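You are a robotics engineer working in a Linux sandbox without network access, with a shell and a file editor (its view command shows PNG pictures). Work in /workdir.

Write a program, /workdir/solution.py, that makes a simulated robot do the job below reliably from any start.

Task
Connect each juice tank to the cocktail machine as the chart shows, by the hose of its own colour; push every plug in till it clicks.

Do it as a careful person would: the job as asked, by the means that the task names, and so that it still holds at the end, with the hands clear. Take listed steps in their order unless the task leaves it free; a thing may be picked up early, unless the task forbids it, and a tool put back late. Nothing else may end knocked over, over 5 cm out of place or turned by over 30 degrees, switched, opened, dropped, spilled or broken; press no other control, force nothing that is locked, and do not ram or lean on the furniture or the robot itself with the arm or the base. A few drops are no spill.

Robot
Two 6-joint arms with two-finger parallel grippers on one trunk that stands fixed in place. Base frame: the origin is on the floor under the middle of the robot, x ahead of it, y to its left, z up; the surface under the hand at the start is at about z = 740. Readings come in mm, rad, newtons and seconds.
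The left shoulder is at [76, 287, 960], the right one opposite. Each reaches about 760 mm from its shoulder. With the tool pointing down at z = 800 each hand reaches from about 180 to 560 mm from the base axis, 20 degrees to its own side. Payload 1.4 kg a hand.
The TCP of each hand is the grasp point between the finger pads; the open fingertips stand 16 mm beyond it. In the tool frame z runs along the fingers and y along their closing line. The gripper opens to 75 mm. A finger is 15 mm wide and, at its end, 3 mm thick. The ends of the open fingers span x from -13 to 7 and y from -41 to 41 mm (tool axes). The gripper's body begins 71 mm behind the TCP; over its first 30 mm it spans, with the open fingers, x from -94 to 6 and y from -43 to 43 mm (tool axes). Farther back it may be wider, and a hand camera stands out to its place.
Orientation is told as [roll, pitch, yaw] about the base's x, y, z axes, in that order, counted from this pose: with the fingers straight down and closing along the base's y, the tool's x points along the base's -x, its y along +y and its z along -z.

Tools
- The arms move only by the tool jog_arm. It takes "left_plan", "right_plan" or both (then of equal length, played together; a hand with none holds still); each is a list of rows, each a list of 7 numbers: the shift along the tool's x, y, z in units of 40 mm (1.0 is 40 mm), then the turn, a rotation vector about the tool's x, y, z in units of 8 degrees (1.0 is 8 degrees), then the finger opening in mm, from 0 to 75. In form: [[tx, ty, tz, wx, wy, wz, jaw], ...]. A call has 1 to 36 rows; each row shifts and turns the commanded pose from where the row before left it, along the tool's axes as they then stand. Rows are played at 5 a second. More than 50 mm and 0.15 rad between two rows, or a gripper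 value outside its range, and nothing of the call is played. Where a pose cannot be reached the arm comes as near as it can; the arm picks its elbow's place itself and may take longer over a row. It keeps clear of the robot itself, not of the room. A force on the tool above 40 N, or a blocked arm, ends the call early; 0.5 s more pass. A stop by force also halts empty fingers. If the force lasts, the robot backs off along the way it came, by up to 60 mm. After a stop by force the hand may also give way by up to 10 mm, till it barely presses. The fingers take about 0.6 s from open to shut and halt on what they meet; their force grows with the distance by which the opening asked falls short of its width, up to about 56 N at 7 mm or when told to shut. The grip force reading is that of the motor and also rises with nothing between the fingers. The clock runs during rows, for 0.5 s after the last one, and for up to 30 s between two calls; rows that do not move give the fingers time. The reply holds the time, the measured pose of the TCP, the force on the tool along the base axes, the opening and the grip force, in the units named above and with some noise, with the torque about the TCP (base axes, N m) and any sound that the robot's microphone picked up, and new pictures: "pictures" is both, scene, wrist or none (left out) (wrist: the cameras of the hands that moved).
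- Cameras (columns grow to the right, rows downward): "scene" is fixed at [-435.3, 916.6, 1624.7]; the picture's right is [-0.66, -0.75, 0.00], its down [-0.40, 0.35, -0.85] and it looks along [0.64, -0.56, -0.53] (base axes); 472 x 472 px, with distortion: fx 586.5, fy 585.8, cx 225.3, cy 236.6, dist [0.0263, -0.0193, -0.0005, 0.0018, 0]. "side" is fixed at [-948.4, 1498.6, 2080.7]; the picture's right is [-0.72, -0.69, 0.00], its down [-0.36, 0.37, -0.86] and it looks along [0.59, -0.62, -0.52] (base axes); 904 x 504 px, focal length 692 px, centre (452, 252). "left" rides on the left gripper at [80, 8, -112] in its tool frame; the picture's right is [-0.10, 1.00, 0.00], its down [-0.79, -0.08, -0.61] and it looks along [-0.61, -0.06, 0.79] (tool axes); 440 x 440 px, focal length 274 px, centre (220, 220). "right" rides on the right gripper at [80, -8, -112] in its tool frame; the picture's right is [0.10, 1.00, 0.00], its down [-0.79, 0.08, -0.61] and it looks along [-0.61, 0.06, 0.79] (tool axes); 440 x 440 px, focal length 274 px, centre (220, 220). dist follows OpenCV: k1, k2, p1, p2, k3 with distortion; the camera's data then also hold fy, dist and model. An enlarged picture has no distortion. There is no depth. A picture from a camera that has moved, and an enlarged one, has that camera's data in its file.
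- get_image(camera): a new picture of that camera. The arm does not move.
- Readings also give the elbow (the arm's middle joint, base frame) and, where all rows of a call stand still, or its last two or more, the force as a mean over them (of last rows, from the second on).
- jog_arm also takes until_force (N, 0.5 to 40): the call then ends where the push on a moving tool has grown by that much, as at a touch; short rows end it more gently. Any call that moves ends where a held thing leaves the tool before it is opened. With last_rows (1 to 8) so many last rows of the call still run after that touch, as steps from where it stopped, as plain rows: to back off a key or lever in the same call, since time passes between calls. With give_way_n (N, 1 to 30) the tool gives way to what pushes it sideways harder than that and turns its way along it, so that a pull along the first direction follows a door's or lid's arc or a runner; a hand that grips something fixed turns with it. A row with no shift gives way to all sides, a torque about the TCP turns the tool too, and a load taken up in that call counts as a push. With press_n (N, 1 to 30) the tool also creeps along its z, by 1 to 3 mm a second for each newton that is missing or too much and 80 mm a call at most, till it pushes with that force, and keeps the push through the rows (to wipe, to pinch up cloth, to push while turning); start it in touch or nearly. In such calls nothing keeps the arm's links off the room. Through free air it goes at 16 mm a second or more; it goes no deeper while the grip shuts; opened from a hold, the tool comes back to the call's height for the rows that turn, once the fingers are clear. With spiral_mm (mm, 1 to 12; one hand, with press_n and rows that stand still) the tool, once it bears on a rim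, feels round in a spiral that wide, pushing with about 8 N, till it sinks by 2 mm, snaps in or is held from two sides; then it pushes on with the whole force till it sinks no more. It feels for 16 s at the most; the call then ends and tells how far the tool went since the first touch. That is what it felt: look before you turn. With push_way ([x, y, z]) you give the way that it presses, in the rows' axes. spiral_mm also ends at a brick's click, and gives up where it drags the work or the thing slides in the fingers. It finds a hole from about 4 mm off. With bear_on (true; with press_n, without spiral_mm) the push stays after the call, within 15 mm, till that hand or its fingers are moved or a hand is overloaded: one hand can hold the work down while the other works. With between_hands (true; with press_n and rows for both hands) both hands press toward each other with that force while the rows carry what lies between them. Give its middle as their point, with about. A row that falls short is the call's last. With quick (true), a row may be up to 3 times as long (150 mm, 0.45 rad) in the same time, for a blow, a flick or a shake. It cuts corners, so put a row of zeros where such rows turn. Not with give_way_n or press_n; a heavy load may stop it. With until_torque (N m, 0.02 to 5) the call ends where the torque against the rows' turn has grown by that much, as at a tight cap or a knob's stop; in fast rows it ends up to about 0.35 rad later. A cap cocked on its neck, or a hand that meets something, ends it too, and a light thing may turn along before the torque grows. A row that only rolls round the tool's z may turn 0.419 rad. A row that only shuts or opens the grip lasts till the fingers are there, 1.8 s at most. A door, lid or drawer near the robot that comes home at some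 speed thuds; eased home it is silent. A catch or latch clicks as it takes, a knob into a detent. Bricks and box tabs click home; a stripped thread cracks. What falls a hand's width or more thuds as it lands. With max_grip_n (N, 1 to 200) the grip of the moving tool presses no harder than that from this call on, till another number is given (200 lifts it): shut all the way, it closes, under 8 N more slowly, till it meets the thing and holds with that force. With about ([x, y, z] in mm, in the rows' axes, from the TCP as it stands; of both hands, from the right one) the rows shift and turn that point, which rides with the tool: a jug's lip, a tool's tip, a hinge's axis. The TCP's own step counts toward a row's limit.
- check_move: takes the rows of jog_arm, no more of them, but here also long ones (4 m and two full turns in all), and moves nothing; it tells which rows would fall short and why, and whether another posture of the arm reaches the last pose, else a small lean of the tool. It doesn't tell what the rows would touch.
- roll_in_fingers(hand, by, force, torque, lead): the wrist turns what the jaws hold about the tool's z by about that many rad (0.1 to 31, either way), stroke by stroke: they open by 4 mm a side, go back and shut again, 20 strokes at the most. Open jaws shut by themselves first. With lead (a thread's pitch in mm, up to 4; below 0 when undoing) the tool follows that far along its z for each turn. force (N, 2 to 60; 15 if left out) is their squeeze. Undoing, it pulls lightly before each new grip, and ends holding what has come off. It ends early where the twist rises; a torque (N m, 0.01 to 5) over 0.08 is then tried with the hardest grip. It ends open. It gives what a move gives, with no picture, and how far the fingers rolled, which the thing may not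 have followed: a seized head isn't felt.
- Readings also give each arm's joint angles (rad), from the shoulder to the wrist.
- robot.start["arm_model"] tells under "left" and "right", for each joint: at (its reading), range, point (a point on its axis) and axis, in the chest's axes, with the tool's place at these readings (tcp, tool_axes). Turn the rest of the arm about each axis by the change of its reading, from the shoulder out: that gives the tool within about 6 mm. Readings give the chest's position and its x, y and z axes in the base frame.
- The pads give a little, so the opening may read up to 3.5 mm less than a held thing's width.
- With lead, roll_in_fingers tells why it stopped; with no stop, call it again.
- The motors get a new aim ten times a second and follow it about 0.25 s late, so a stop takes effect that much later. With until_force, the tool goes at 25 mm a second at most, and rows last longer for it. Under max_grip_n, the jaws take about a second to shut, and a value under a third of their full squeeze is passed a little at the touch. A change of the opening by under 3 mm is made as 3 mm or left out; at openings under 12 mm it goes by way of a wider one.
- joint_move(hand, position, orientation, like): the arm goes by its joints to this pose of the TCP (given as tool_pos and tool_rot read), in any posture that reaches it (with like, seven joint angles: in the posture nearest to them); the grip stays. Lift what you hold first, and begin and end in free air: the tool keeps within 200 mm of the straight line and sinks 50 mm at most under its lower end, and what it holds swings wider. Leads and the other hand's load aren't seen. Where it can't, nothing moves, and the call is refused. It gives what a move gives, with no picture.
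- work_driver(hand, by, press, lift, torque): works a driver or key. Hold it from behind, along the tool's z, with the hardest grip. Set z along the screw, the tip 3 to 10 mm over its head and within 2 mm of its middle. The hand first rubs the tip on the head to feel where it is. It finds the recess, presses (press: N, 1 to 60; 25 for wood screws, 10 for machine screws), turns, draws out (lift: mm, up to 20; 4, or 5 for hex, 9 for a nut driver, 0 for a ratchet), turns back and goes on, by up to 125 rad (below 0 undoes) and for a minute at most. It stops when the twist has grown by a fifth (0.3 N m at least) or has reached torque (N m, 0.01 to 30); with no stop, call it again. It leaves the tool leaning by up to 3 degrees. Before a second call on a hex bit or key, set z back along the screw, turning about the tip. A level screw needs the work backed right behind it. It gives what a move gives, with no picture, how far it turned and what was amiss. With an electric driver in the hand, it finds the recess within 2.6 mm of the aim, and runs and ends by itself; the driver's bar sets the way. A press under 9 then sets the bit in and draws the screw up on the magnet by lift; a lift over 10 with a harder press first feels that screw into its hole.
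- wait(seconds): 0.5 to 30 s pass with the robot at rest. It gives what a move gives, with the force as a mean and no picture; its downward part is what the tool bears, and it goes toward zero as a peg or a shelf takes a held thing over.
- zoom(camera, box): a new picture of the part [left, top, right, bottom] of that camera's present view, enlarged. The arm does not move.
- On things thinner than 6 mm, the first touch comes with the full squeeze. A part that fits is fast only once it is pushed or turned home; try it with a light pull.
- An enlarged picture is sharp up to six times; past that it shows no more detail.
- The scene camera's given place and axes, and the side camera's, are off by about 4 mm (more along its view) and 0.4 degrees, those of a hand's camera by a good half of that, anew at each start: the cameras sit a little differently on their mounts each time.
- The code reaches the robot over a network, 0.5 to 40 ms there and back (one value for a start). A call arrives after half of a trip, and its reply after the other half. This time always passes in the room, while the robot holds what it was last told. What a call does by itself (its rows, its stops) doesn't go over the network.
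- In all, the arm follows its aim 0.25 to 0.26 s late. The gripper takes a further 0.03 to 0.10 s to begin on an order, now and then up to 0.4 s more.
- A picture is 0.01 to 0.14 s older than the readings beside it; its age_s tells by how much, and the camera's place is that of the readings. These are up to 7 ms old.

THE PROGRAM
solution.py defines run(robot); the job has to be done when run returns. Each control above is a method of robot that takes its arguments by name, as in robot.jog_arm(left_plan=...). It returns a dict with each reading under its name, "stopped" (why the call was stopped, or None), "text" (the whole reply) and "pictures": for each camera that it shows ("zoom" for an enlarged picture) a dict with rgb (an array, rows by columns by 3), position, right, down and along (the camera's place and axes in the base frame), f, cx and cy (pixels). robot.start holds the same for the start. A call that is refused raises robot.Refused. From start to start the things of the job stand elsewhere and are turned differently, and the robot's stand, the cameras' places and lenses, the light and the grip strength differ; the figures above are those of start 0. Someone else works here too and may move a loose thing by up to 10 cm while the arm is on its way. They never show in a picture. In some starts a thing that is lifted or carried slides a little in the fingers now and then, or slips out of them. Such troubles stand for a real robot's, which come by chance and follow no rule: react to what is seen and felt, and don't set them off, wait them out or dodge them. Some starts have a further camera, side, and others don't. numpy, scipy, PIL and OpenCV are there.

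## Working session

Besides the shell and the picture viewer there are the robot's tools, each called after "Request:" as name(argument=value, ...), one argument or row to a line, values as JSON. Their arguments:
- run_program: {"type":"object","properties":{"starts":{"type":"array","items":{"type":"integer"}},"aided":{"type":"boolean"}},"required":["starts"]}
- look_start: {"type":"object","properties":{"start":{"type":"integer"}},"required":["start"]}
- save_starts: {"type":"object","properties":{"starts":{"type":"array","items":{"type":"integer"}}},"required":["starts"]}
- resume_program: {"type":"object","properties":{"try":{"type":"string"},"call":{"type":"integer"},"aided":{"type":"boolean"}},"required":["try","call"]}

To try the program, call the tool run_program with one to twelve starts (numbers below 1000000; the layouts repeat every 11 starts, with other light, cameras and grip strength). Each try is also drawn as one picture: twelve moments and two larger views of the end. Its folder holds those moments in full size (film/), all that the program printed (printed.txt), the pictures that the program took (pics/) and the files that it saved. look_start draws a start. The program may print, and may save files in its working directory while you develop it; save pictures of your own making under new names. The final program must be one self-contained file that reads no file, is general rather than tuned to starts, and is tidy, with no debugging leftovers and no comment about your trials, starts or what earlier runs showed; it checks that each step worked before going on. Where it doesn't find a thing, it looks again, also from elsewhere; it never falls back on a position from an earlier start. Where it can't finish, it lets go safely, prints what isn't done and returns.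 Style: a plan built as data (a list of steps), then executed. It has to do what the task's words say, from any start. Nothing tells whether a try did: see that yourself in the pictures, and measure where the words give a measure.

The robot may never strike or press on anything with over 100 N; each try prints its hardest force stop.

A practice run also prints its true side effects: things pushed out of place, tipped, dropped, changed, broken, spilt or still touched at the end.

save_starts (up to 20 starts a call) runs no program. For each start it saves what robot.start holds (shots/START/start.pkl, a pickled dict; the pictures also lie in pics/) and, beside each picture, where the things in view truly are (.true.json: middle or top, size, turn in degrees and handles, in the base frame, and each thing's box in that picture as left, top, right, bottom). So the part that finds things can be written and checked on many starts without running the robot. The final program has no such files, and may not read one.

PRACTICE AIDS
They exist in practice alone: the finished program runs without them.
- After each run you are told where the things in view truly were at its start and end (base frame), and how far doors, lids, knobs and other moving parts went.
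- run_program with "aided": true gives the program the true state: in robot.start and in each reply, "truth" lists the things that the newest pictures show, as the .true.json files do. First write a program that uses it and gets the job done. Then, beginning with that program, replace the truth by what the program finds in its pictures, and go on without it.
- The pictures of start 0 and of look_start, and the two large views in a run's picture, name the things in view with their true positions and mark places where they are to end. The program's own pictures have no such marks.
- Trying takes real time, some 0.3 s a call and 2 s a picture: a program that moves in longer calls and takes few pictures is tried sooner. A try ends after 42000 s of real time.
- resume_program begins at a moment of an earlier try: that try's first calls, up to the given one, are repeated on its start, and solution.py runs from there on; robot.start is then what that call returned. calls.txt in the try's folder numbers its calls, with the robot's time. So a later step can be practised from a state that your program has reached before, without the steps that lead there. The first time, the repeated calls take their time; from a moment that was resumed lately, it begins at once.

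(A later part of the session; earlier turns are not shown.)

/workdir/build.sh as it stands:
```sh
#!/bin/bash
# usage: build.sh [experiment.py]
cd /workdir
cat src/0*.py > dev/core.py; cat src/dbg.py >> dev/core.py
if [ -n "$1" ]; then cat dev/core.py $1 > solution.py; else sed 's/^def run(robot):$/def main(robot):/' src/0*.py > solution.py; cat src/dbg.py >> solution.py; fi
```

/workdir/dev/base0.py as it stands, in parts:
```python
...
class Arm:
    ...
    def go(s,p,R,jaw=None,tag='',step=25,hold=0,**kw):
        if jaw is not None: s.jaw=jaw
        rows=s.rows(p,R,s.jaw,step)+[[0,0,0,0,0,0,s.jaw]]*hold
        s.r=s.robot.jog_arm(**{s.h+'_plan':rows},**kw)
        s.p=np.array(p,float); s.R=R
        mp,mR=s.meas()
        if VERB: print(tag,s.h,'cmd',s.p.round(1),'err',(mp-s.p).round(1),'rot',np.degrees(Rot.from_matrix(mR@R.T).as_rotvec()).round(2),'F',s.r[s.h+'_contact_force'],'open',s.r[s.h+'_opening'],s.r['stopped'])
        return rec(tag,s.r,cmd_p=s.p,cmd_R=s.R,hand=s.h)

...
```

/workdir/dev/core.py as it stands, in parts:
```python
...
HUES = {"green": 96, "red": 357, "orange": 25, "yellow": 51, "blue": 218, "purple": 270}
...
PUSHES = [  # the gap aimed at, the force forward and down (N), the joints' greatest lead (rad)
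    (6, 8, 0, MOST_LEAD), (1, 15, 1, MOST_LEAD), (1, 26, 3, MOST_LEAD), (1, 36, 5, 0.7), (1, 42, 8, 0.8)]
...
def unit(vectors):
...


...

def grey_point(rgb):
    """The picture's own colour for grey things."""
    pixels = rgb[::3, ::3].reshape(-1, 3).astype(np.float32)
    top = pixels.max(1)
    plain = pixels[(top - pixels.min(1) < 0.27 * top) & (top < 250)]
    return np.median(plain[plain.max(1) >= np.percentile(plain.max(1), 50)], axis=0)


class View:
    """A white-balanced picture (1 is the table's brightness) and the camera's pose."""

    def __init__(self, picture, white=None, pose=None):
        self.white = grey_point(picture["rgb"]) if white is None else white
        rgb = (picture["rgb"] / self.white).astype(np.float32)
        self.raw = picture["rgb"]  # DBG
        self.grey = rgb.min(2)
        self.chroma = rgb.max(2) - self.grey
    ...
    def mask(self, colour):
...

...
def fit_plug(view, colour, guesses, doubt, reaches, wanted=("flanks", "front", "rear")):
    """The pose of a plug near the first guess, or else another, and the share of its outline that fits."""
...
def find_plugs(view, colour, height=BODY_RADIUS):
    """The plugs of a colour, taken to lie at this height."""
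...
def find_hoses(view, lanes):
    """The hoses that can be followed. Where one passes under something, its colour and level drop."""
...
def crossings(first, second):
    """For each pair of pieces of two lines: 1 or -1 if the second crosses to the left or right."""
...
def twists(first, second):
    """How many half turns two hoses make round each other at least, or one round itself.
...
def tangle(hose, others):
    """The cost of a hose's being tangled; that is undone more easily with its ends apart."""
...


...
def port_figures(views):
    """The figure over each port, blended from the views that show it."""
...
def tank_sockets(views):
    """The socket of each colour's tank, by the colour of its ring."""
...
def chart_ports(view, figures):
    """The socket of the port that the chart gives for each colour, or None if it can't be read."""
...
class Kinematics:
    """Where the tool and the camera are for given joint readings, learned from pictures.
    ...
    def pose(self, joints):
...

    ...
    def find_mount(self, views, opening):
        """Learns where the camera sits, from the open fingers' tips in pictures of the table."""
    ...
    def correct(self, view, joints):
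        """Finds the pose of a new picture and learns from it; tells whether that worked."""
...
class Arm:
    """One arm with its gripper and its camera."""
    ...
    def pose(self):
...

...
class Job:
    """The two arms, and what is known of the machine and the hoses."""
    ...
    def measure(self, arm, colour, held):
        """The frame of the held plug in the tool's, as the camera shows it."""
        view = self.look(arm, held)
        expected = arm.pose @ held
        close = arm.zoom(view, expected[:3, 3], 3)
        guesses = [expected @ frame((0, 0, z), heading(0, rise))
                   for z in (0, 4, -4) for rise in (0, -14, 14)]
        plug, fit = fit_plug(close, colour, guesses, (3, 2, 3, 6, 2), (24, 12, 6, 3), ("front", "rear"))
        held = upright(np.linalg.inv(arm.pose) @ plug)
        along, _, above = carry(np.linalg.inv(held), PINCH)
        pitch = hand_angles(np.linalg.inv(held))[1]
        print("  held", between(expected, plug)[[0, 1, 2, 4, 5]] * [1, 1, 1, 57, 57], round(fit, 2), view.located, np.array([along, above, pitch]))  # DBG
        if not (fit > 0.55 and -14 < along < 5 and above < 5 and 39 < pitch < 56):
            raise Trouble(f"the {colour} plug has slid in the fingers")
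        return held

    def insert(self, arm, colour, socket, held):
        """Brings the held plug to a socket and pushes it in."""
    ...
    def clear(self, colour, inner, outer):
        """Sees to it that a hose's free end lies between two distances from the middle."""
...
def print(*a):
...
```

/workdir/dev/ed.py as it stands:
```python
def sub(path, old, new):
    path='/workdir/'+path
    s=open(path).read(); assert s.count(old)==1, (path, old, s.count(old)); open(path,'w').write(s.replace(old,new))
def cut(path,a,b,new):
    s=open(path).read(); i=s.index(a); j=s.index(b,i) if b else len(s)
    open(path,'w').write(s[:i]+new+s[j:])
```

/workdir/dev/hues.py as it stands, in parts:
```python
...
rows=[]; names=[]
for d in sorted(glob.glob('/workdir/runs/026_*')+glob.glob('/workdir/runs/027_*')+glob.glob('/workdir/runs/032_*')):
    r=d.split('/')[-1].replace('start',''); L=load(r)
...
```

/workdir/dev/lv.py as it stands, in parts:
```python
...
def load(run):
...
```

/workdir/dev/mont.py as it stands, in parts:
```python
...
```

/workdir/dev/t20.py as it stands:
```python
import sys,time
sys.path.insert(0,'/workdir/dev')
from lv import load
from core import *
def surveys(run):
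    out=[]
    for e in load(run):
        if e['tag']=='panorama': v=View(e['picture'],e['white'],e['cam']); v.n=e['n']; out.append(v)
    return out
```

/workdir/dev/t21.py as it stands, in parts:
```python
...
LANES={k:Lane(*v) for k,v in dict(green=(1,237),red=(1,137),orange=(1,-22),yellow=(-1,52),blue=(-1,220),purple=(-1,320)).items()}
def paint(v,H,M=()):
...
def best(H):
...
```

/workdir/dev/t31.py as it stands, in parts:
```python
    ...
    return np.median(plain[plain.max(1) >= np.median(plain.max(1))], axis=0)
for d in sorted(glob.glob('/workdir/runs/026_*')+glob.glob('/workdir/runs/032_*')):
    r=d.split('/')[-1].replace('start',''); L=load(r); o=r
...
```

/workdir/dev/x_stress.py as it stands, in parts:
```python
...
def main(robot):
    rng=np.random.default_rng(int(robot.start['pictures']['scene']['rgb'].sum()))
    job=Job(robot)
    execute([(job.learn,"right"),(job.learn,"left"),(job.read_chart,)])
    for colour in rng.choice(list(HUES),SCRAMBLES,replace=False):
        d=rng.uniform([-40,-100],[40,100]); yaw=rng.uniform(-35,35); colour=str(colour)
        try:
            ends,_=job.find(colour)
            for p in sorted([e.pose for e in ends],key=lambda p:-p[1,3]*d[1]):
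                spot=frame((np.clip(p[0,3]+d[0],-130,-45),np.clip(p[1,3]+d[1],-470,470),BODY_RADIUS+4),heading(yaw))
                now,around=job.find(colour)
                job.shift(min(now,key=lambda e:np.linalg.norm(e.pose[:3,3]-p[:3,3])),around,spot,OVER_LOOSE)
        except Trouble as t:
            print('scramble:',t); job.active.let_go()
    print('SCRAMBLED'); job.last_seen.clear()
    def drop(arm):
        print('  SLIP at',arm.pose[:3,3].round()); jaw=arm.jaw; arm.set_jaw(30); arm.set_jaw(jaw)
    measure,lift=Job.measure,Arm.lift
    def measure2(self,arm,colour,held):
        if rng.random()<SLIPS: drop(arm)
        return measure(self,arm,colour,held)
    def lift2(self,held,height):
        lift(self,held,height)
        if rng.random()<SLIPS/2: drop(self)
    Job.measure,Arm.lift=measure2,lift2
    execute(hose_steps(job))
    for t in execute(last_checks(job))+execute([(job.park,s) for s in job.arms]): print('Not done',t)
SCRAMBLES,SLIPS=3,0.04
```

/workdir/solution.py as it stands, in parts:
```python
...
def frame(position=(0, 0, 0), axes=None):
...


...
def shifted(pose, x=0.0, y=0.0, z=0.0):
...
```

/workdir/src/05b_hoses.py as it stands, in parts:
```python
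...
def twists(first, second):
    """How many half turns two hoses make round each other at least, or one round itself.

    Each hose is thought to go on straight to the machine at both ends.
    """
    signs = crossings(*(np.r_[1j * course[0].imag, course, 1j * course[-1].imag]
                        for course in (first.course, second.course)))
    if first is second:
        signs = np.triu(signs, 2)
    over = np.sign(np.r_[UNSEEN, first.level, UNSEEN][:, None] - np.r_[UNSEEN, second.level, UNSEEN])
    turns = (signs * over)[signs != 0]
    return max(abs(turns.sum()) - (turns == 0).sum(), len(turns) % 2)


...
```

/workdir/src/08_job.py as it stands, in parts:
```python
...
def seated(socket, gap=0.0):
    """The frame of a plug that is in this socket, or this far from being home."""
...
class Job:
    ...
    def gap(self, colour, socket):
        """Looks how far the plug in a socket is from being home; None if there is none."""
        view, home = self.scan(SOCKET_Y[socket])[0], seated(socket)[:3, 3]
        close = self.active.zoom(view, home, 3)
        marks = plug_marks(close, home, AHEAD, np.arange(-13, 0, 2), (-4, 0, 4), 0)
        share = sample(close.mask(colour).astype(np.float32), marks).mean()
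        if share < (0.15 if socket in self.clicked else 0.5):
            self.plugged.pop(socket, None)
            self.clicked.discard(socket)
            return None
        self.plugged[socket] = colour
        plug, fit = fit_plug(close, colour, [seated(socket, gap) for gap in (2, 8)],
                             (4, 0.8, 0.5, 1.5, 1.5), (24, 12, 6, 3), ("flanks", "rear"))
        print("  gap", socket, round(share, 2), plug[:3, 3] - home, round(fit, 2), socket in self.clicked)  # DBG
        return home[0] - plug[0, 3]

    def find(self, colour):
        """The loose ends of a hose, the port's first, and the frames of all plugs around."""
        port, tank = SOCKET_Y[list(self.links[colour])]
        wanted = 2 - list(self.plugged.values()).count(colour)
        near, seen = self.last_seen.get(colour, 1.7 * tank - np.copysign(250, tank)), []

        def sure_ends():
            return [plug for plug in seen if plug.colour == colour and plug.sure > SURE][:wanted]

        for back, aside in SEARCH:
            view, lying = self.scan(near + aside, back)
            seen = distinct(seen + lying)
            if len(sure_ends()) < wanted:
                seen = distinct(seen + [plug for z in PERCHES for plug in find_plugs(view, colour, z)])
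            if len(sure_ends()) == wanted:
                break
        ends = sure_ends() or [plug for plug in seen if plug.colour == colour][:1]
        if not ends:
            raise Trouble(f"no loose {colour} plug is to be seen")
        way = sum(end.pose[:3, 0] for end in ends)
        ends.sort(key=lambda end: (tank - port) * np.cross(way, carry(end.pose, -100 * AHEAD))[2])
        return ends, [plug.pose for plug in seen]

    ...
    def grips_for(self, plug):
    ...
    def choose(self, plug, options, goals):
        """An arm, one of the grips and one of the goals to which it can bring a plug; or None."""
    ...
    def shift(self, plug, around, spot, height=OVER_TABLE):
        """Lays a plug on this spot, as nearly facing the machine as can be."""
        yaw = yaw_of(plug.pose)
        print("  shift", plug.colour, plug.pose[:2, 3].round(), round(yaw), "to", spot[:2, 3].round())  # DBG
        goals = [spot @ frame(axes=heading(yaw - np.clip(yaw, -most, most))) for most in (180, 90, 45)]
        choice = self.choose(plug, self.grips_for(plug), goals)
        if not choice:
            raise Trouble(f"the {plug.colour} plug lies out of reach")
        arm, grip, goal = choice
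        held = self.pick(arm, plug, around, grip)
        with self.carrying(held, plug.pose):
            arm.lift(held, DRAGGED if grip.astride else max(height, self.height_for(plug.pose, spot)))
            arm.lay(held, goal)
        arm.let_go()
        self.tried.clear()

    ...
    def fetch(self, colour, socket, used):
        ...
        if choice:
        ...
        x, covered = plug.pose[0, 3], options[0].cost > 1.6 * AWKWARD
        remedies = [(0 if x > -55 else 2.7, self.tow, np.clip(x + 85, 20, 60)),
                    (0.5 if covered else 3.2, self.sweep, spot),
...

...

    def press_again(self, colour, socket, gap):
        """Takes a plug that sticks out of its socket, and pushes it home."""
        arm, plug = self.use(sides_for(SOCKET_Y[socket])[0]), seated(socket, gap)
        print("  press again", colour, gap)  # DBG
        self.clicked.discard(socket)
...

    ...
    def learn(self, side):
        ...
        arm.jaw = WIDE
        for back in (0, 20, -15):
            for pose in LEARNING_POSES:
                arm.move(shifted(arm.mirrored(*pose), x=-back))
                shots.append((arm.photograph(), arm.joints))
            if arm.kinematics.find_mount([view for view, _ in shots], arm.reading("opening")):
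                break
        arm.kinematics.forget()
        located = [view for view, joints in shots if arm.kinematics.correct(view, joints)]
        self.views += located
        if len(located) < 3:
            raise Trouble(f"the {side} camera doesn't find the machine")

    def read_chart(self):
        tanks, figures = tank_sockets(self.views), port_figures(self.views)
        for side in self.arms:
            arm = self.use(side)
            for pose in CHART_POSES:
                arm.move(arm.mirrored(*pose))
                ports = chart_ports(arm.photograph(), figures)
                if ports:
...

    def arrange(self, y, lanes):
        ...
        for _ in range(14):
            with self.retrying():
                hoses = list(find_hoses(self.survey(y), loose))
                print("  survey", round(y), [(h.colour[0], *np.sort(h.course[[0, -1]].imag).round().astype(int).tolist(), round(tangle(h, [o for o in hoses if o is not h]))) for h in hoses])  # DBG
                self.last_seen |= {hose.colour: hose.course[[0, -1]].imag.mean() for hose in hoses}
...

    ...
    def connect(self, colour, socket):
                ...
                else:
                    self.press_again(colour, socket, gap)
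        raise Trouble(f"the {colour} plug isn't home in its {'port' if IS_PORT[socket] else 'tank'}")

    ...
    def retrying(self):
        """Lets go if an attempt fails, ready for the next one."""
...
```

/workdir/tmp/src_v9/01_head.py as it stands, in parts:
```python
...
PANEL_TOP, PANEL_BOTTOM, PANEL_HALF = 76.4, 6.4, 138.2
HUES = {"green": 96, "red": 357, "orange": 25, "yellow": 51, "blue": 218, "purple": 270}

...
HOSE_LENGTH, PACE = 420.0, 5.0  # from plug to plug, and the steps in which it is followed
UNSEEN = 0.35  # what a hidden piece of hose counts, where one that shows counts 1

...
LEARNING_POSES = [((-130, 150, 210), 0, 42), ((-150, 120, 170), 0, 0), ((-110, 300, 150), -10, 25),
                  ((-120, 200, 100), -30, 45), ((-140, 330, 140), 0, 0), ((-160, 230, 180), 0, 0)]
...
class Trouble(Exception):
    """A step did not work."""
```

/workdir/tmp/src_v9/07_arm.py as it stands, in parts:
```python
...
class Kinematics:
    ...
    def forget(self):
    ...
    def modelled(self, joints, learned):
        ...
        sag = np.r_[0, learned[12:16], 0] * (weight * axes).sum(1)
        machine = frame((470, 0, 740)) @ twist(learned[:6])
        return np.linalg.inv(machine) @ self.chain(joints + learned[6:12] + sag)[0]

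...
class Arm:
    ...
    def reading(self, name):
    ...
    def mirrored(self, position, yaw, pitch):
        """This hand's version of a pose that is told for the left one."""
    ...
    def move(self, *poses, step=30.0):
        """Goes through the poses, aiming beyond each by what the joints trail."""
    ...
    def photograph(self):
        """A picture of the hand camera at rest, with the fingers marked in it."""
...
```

```bash
cd /workdir && python3 - <<'EOF'
import sys; sys.path.insert(0,'dev')
from ed import *
cut('src/03_view.py','def grey_point(','class View','''def grey_point(rgb):
    """The picture's own colour for light grey things; most of what it shows is some grey."""
    pixels = rgb[::3, ::3].reshape(-1, 3).astype(np.float32)
    pixels = pixels[(pixels.min(1) > 0) & (pixels.max(1) < 250)]
    balanced = pixels / np.median(unit(pixels), axis=0)
    plain = pixels[balanced.min(1) > 0.8 * balanced.max(1)]
    return np.median(plain[plain.max(1) >= np.median(plain.max(1))], axis=0)


''')
sub('src/08_job.py','fit > 0.55 and','fit > 0.45 and')
EOF
./build.sh; cat > dev/t32.py <<'EOF'
import sys,glob
sys.path.insert(0,'/workdir/dev')
from core import *
R=[]
for f in glob.glob('/workdir/shots/*/start.pkl'):
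    s=pickle.load(open(f,'rb'))
    for side in ('left','right'):
        rgb=s['pictures'][side]['rgb']; v=View(s['pictures'][side]); w=v.white; g=rgb.mean(2).astype(np.float32)
        flat=(np.abs(cv2.blur(v.grey,(9,9))-1)<0.15)
        noise=np.median(np.abs(g-cv2.blur(g,(5,5)))[flat])/w.mean()*100
        a=np.hypot(*np.gradient(g)); b=np.hypot(*np.gradient(cv2.GaussianBlur(g,(0,0),2))); sharp=np.percentile(a,99.5)/np.percentile(b,99.5)
        m=cv2.erode(v.mask('orange' if side=='left' else 'blue').astype(np.uint8),np.ones((3,3)))>0
        sat=np.median((v.chroma/(v.chroma+v.grey+1e-6))[m]); dark=np.median(v.grey[380:420,180:260])
        R.append((f.split('/')[-2]+side[0],w.mean(),1-w.min()/w.max(),noise,sharp,sat,dark))
print(len(R))
for i,n in enumerate(['bright','cast','noise','sharp','sat','dark'],1):
    S=sorted(R,key=lambda r:r[i]); print(n,' '.join(f'{r[0]}:{r[i]:.2f}' for r in S[:5]),'...',' '.join(f'{r[0]}:{r[i]:.2f}' for r in S[-5:]))
EOF
python3 dev/t32.py 2>&1 | tail -8
```

```text
80
bright 3r:105.00 201l:110.33 14r:111.33 206r:113.33 5r:115.33 ... 204l:165.33 7l:165.83 15l:170.00 11l:173.00 207l:175.33
cast 11l:0.03 210l:0.06 9l:0.07 14r:0.08 15l:0.09 ... 212r:0.26 13l:0.26 3r:0.27 16r:0.30 211l:0.30
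noise 4r:0.33 207l:0.34 216l:0.36 8l:0.37 202r:0.39 ... 15r:1.11 200r:1.11 10r:1.20 14l:1.33 14r:1.53
sharp 203l:1.79 6l:1.99 1l:2.02 5l:2.07 17l:2.09 ... 2l:3.78 201r:3.82 209r:3.86 4l:4.02 14l:4.10
sat 207r:0.66 9r:0.67 211r:0.67 11r:0.67 18r:0.67 ... 13l:0.81 212l:0.81 3l:0.81 14l:0.81 16l:0.82
dark 0r:0.25 201l:0.26 219l:0.26 210l:0.26 18l:0.28 ... 207r:0.40 218r:0.40 216r:0.40 6r:0.41 7r:0.45
```

```bash
cd /workdir && cat > dev/t33.py <<'EOF'
import sys,glob
sys.path.insert(0,'/workdir/dev')
from lv import load
import core
from core import *
out=[]; core.print=lambda *a: out.append(a)
for d in sorted(glob.glob('/workdir/runs/026_*')+glob.glob('/workdir/runs/027_*')+glob.glob('/workdir/runs/032_*')):
    r=d.split('/')[-1].replace('start',''); L=load(r); E=[e for e in L if e['tag']=='look'][:13]; o=r
    for new in (0,1):
        V=[]; out.clear()
        for e in E:
            v=View(e['picture'],None if new else e['white'],e['cam']); v.hidden=np.unpackbits(e['hidden'])[:440*440].reshape(440,440).astype(np.float32); V.append(v)
        M=[]
        for side,i in (('right',0),('left',6)):
            k=Kinematics(L[0]['start'],side); ok=k.find_mount(V[i:i+6],E[i]['reply'][side+'_opening']); M.append((int(ok),sum(k.correct(v,e['joints']) for v,e in zip(V[i:i+6],E[i:i+6])),k.mount[:3,3]))
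        t=tank_sockets(V[:12]); p=chart_ports(V[12],port_figures(V[:12])); c=[a for a in out if 'chart' in a[0]]
        o+=f" | {[m[:2] for m in M]} {''.join(str(p[c]-2) for c in HUES) if p else None} {c and round(float((c[0][3]-c[0][4]).min()),2)} {c and round(float(c[0][3].min()),2)}"
        if new: o+=f' dm {max(np.abs(a[2]-b[2]).max() for a,b in zip(M,M0)):.2f}'
        M0=M
    builtins.print(o.replace('(','').replace(')','').replace(',',''))
EOF
time python3 dev/t33.py
```

```text
026_110 | [1 6 1 6] 134256 0.28 0.95 | [1 6 1 6] 134256 0.28 0.94 dm 0.19
026_111 | [1 6 1 6] 134256 0.22 0.91 | [1 6 1 6] 134256 0.22 0.9 dm 0.05
026_112 | [1 6 1 6] 134256 0.21 0.92 | [1 6 1 6] 134256 0.21 0.92 dm 0.03
026_113 | [1 6 1 6] 134256 0.21 0.94 | [1 6 1 6] 134256 0.21 0.94 dm 0.04
026_114 | [1 6 1 6] 134256 0.23 0.95 | [1 6 1 6] 134256 0.24 0.94 dm 0.05
026_115 | [1 6 1 6] 134256 0.24 0.94 | [1 6 1 6] 134256 0.25 0.94 dm 0.13
026_116 | [1 6 1 6] 134256 0.2 0.94 | [1 6 1 6] 134256 0.2 0.95 dm 0.01
026_117 | [1 6 1 6] 134256 0.23 0.93 | [1 6 1 6] 134256 0.23 0.95 dm 0.17
026_118 | [1 6 1 6] 134256 0.28 0.95 | [1 6 1 6] 134256 0.28 0.96 dm 0.02
026_119 | [1 6 1 6] 134256 0.25 0.94 | [1 6 1 6] 134256 0.23 0.93 dm 0.07
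026_120 | [1 6 1 6] 134256 0.17 0.9 | [1 6 1 6] 134256 0.17 0.9 dm 0.05
027_0 | [1 6 1 6] 134256 0.24 0.9 | [1 6 1 6] 134256 0.24 0.9 dm 0.00
027_1 | [1 6 1 6] 134256 0.26 0.72 | [1 6 1 6] 134256 0.25 0.72 dm 0.02
027_10 | [1 6 1 6] 134256 0.18 0.91 | [1 6 1 6] 134256 0.18 0.91 dm 0.07
027_2 | [1 6 1 6] 134256 0.28 0.92 | [1 6 1 6] 134256 0.28 0.93 dm 0.00
027_3 | [1 6 1 6] 134256 0.3 0.96 | [1 6 1 6] 134256 0.26 0.96 dm 0.04
027_4 | [1 6 1 6] 134256 0.27 0.95 | [1 6 1 6] 134256 0.27 0.95 dm 0.00
027_5 | [1 6 1 6] 134256 0.31 0.94 | [1 6 1 6] 134256 0.31 0.94 dm 0.00
027_6 | [1 6 1 6] 134256 0.3 0.89 | [1 6 1 6] 134256 0.31 0.89 dm 0.03
027_7 | [1 6 1 6] 134256 0.23 0.94 | [1 6 1 6] 134256 0.23 0.95 dm 0.00
027_8 | [1 6 1 6] 134256 0.28 0.97 | [1 6 1 6] 134256 0.28 0.97 dm 0.00
027_9 | [1 6 1 6] 134256 0.29 0.94 | [1 6 1 6] 134256 0.29 0.96 dm 0.00
032_11 | [1 6 1 6] 134256 0.23 0.95 | [1 6 1 6] 134256 0.21 0.95 dm 0.04
032_12 | [1 6 1 6] 134256 0.29 0.96 | [1 6 1 6] 134256 0.29 0.96 dm 0.06
032_13 | [1 6 1 6] 134256 0.3 0.96 | [1 6 1 6] 134256 0.2 0.94 dm 0.11
032_14 | [1 6 1 6] 134256 0.21 0.91 | [1 6 1 6] 134256 0.21 0.91 dm 0.00
032_15 | [1 6 1 6] 134256 0.27 0.96 | [1 6 1 6] 134256 0.27 0.96 dm 0.01
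032_16 | [1 6 1 6] 134256 0.25 0.94 | [1 6 1 6] 134256 0.26 0.95 dm 0.13
032_17 | [1 6 1 6] 134256 0.27 0.94 | [1 6 1 6] 134256 0.27 0.95 dm 0.07
032_18 | [1 6 1 6] 134256 0.24 0.91 | [1 6 1 6] 134256 0.25 0.9 dm 0.19
032_19 | [1 6 1 6] 134256 0.23 0.94 | [1 6 1 6] 134256 0.23 0.94 dm 0.00
032_31 | [1 6 1 6] 134256 0.22 0.93 | [1 6 1 6] 134256 0.21 0.92 dm 0.15
032_32 | [1 6 1 6] 134256 0.27 0.95 | [1 6 1 6] 134256 0.29 0.95 dm 0.00
real	1m15.714s
user	1m14.578s
sys	0m2.060s
```

```bash
cd /workdir && cat > dev/t34.py <<'EOF'
import sys,glob
sys.path.insert(0,'/workdir/dev')
from lv import load
from t21 import *
L=load('032_16')
for e in L:
    if e['tag']=='look' and 870<=e['n']<=902:
        v=View(e['picture'],None,e['cam']); print(e['n'],[(p.pose[:2,3].round().tolist(),round(float(p.sure),2)) for p in find_plugs(v,'purple')])
for r in ['026_111','026_112','026_115','026_120','032_12','032_13','032_16','032_18']:
    L=load(r); same=0; diff=[]
    for e in L:
        if e['tag']=='look': last=e
        if e['tag']=='panorama' and e['n']<500:
            R=[]
            for w in (e['white'],grey_point(last['picture']['rgb'])):
                H=list(find_hoses(View(e['picture'],w,e['cam']),LANES)); R.append(''.join(f'{h.colour[0]}{h.plugs}{int(tangle(h,[o for o in H if o is not h])//200)}' for h in H))
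            if R[0]==R[1]: same+=1
            else: diff.append((e['n'],*R))
    print(r,same,diff)
EOF
time python3 dev/t34.py | cut -c1-260
```

```text
871 [([-70.0, -238.0], 0.9)]
875 [([-68.0, -239.0], 0.97)]
880 [([-70.0, -237.0], 0.97)]
884 [([-70.0, -238.0], 0.9)]
888 [([-68.0, -240.0], 0.91)]
893 [([-70.0, -237.0], 0.97)]
897 [([-70.0, -238.0], 0.97)]
901 [([-68.0, -240.0], 0.88)]
026_111 11 [(171, 'g20r20o20y20', 'g20r20o20y21'), (237, 'r20o20y21b20', 'r21o20y21b20')]
026_112 11 []
026_115 15 []
026_120 11 []
032_12 13 []
032_13 9 []
032_16 10 [(265, 'o20y20b20', 'y20b20p20')]
032_18 9 []
real	2m4.650s
user	2m4.249s
sys	0m0.923s
```

```bash
cd /workdir && cat > dev/t35.py <<'EOF'
import sys,glob
sys.path.insert(0,'/workdir/dev')
from lv import load
from t21 import *
ims=[]
for r,ns in [('026_111',(171,237)),('032_16',(265,))]:
    for e in load(r):
        if e['tag']=='look': last=e
        if e['tag']=='panorama' and e['n'] in ns:
            v=View(e['picture'],grey_point(last['picture']['rgb']),e['cam']); H=list(find_hoses(v,LANES)); m=best(H); print(v.scores,m and m[:2])
            ims.append(cv2.resize(paint(v,H,[m] if m else []),None,fx=.8,fy=.8,interpolation=cv2.INTER_AREA))
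ims.append(ims[0]*0)
cv2.imwrite('/workdir/tmp/a.png',np.vstack([np.hstack(ims[:2]),np.hstack(ims[2:])]))
EOF
python3 dev/t35.py | cut -c1-200
```

```text
{'green': (2, 1.26), 'red': (2, 1.53), 'orange': (2, 1.45), 'yellow': (2, 1.42), 'blue': (0, 0.0), 'purple': (0, 0.0)} (np.float64(172.79321629438203), 'yellow')
{'green': (0, 0.0), 'red': (2, 1.29), 'orange': (2, 1.41), 'yellow': (2, 1.52), 'blue': (2, 1.53), 'purple': (2, 0.0)} (np.float64(227.827506370227), 'red')
{'green': (0, 0.0), 'red': (2, 0.0), 'orange': (2, 0.0), 'yellow': (2, 1.56), 'blue': (2, 1.52), 'purple': (2, 1.19)} (np.float64(53.963337841252695), 'yellow')
```

View /workdir/tmp/a.png

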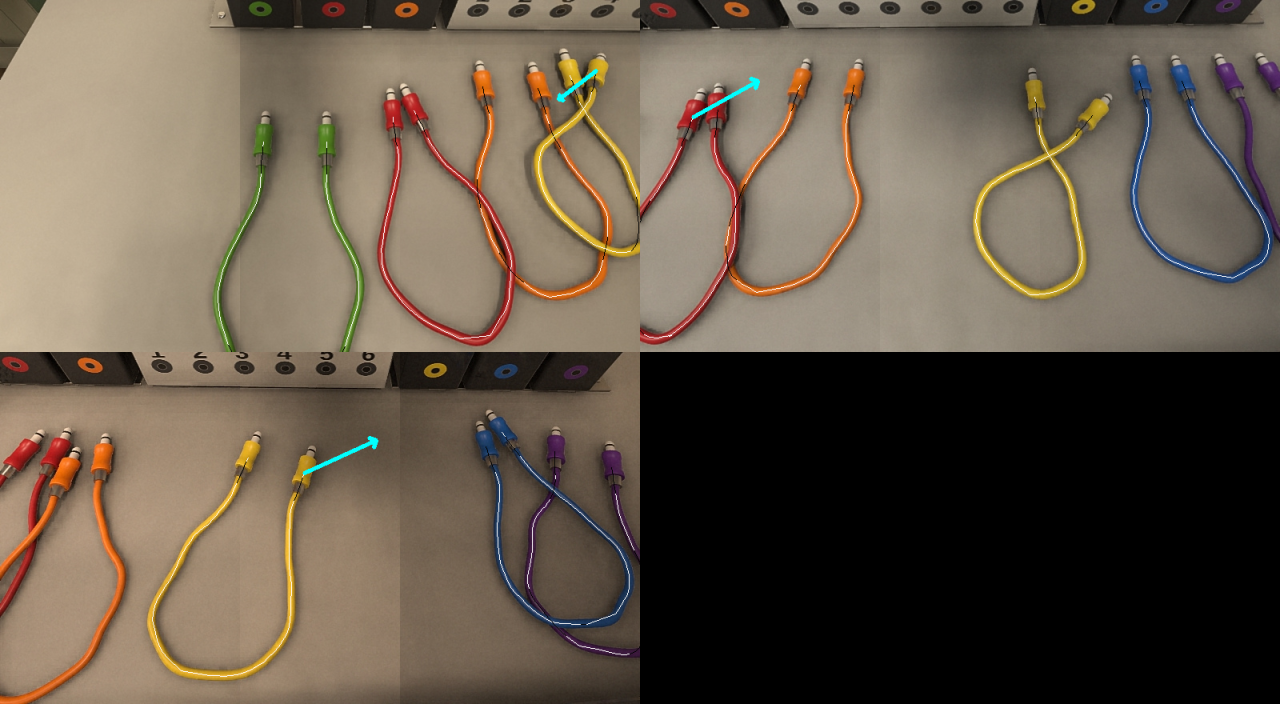

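```bash
cd /workdir && cat > dev/t36.py <<'EOF'
import sys,glob
sys.path.insert(0,'/workdir/dev')
from lv import load
from t21 import *
from multiprocessing import Pool
def f(r):
    o=[]
    for e in load(r):
        if e['tag']=='look': last=e
        if e['tag']=='panorama' and e['n']<450:
            v=View(e['picture'],grey_point(last['picture']['rgb']),e['cam'])
            for h in find_hoses(v,LANES):
                c=np.r_[1j*h.course[0].imag,h.course,1j*h.course[-1].imag]; X=np.argwhere(np.triu(crossings(c,c),2))
                if twists(h,h): o.append(f"{e['n']}{h.colour[0]}"+''.join(f'({a}-{b})' for a,b in X))
    return r,' '.join(o)
with Pool(2) as p:
    for r,o in p.map(f,sys.argv[1:]):
        if o: print(r,o)
EOF
python3 dev/t36.py 026_{110..120} 032_{11..19} 032_31 032_32 | cut -c1-250
```

```text
026_111 171y(12-76) 213y(13-71) 237r(41-43) 237y(13-71)
026_112 142g(10-73)
026_116 133y(2-82) 249y(9-74) 275y(9-74)
026_118 82p(11-74) 108p(11-74) 192r(9-72)
026_120 176o(9-71)
032_11 359r(13-71)
032_12 294y(10-76) 321y(13-67) 348y(13-67) 374y(11-70) 399y(12-69) 423y(12-70) 449y(12-71)
032_13 232g(10-73)
032_19 413r(9-72)
032_31 355r(13-70) 381r(13-71)
032_32 277o(9-71)
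```

```bash
cd /workdir && python3 - <<'EOF'
import sys; sys.path.insert(0,'dev')
from ed import *
sub('src/05b_hoses.py','np.triu(signs, 2)','np.triu(signs, round(TIGHTEST_LOOP / PACE))')
sub('src/01_head.py','''UNSEEN = 0.35''','''TIGHTEST_LOOP = 80.0  # the least length of hose that can cross itself
UNSEEN = 0.35''')
sub('src/01_head.py','''HUES = {''','''IN_FRONT = (470, 0, 740)  # where the cameras begin to look for it, in the robot's base frame
HUES = {''')
sub('src/07_arm.py','frame((470, 0, 740))','frame(IN_FRONT)')
sub('src/08_job.py','self.last_seen.get(colour, 1.7 * tank - np.copysign(250, tank))','self.last_seen.get(colour, tank)')
cut('src/08_job.py','        for back in (0, 20, -15):','    def read_chart','''        for back in (0, 20, -15):
            for pose in LEARNING_POSES:
                with self.retrying():
                    arm.move(shifted(arm.mirrored(*pose), x=-back))
                shots.append((arm.photograph(), arm.joints))
            mounted = arm.kinematics.find_mount([view for view, _ in shots], arm.reading("opening"))
            arm.kinematics.forget()
            located = [view for view, joints in shots if arm.kinematics.correct(view, joints)]
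            if mounted and len(located) >= 3:
                break
        self.views += located
        if len(located) < 3:
            raise Trouble(f"the {side} camera doesn't find the machine")

''')
sub('src/08_job.py','''    def read_chart(self):
''','''    def read_chart(self):
        """Finds each colour's tank, and the port that the chart gives it."""
''')
sub('src/08_job.py','''                arm.move(arm.mirrored(*pose))
                ports''','''                with self.retrying():
                    arm.move(arm.mirrored(*pose))
                ports''')
sub('src/08_job.py','''        choice = self.choose(plug, self.grips_for(plug), goals)
''','''        choice = self.choose(plug, self.grips_for(plug), goals + [shifted(goals[0], x=-30)])
''')
sub('src/08_job.py','''        remedies = [(0 if''','''        # The remedy of the lowest rank is taken; each use raises its rank by one.
        remedies = [(0 if''')
EOF
cat > dev/final.py <<'EOF'
# builds the clean solution.py and lints it
import glob,re,ast,sys,collections
parts=[''.join(l for l in open(f) if '# DBG' not in l).strip('\n') for f in sorted(glob.glob('/workdir/src/0*.py'),key=lambda f:f.replace('_',' '))]
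s='\n\n\n'.join(parts)+'\n'
open(sys.argv[1] if len(sys.argv)>1 else '/workdir/solution.py','w').write(s)
t=ast.parse(s)
used=collections.Counter([n.id for n in ast.walk(t) if isinstance(n,ast.Name) and isinstance(n.ctx,ast.Load)]+[n.attr for n in ast.walk(t) if isinstance(n,ast.Attribute) and isinstance(n.ctx,ast.Load)])
defined={n.name for n in ast.walk(t) if isinstance(n,(ast.FunctionDef,ast.ClassDef))}|{n.id for n in ast.walk(t) if isinstance(n,ast.Name) and isinstance(n.ctx,ast.Store)}|{(a.asname or a.name) for n in ast.walk(t) if isinstance(n,(ast.Import,ast.ImportFrom)) for a in n.names}|{n.arg for n in ast.walk(t) if isinstance(n,ast.arg)}|{n.name for n in ast.walk(t) if isinstance(n,ast.ExceptHandler) and n.name}
attrs={n.attr for n in ast.walk(t) if isinstance(n,ast.Attribute) and isinstance(n.ctx,ast.Store)}
print('unused',[d for d in defined|attrs if not used[d]])
import builtins
print('undefined',{n.id for n in ast.walk(t) if isinstance(n,ast.Name)}-defined-set(dir(builtins)))
for f in ast.walk(t):
    if isinstance(f,ast.FunctionDef):
        u={n.id for n in ast.walk(f) if isinstance(n,ast.Name) and isinstance(n.ctx,ast.Load)}
        d={n.id for n in ast.walk(f) if isinstance(n,ast.Name) and isinstance(n.ctx,ast.Store)}|{a.arg for a in f.args.args}
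        x=[v for v in d-u if not v.startswith('_') and v!='self']
        if x: print('local unused',f.name,x)
L=s.split('\n'); print('lines',len(L),'long',[(i+1,len(l)) for i,l in enumerate(L) if len(l)>118], 'prints',s.count('print('))
EOF
python3 dev/final.py tmp/clean.py; grep -n "rise(\|DRAGGED\|astride" tmp/clean.py | cut -c1-150
```

```text
unused ['__init__', '_eye', '_', 'run']
undefined set()
local unused gap ['fit']
local unused press_again ['colour']
lines 1705 long [] prints 4
68:DRAGGED, OVER_TABLE, OVER_LOOSE, OVER_PLUGGED = 12.0, 28.0, 55.0, 75.0  # how high plugs are carried
79:Grip = namedtuple("Grip", "along pitch back swing jaw astride cost", defaults=(0, 0, OPEN, False, 0))
1054:    def rise(self, height=110.0):
1067:        self.rise()
1171:    """How hard the open fingers meet hanging hoses on their way down, and whether they get astride one."""
1191:                pressure, astride = clash(take_hold(plug, grip)[0], grip.jaw, balls)
1193:                oddity = AWKWARD * (2 * astride + bool(back) + (along == BY_CRIMP))
1195:                found.append(grip._replace(astride=astride, cost=cost))
1259:        arm.rise()
1273:        arm.rise()
1382:            arm.lift(held, DRAGGED if grip.astride else max(height, self.height_for(plug.pose, spot)))
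1397:        arm.rise()
1528:        arm.rise()
1609:        arm.rise()
```

```bash
cd /workdir && python3 - <<'EOF'
import sys; sys.path.insert(0,'dev')
from ed import *
sub('src/08_job.py','''        plug, fit = fit_plug(close, colour, [seated(socket, gap) for gap in (2, 8)],
                             (4, 0.8''','''        plug, _ = fit_plug(close, colour, [seated(socket, gap) for gap in (2, 8)],
                           (4, 0.8''')
sub('src/08_job.py','home, round(fit, 2), socket in','home, round(_, 2), socket in')
sub('src/08_job.py','def press_again(self, colour, socket, gap)','def press_again(self, socket, gap)')
sub('src/08_job.py','"  press again", colour, gap','"  press again", socket, gap')
sub('src/08_job.py','self.press_again(colour, socket, gap)','self.press_again(socket, gap)')
EOF
python3 dev/final.py tmp/clean.py; grep -c "press again" runs/*/dbg.txt | grep -v ":0"; grep -h "  push.*snap" runs/02[67]*/dbg.txt runs/032*/dbg.txt | awk '{print $2}' | sort | uniq -c; grep "push 42\|push 36" runs/02[67]*/dbg.txt runs/032*/dbg.txt | grep "push 42" | cut -c1-150; grep -h "^  gap" runs/02[67]*/dbg.txt runs/032*/dbg.txt | sed 's/.*\[ *//' | awk '{print $1}' | sort -n | sed -n '1p;$p;380p;700p;760p'
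```

```text
unused ['_', '__init__', '_eye', 'run']
undefined set()
lines 1705 long [] prints 4
     22 15
    338 26
     29 36
      3 42
runs/026_start120/dbg.txt:  push 42 n478 [-20.7 270.5  46.3] p41 F [ 2. -1. -3.] o 15.8 [17.1 -0.4  1. ] snap
runs/027_start10/dbg.txt:  push 42 n428 [-15.7 116.7  48.8] p50 F [-35.   2.   6.] o 16.0 [23.7  4.7  4. ] snap
runs/027_start9/dbg.txt:  push 42 n244 [ -5.9 -10.6  49. ] p46 F [-37.   1.   5.] o 15.6 [30.9 13.4  2.6] snap
-2.4
0.
0.33
0.5
1.11
```

```bash
cd /workdir && python3 - <<'EOF'
import sys; sys.path.insert(0,'dev')
from ed import *
sub('dev/x_stress.py','''    Job.measure,Arm.lift=measure2,lift2
''','''    Job.measure,Arm.lift=measure2,lift2
    press,full,cut=Job.press,list(PUSHES),set(rng.choice(12,4,replace=False).tolist())
    def press2(self,arm,socket,held,home):
        if socket in cut: cut.discard(socket); PUSHES[:]=full[:rng.integers(1,3)]; print('  light',socket,len(PUSHES))
        try: return press(self,arm,socket,held,home)
        finally: PUSHES[:]=full
    Job.press=press2
''')
sub('dev/x_stress.py','SCRAMBLES,SLIPS=3,0.04','SCRAMBLES,SLIPS=2,0.03')
EOF
rm -rf tmp/src_v10; cp -r src tmp/src_v10; ./build.sh dev/x_stress.py && python3 -c "import solution"
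```

```text
(no output)
```

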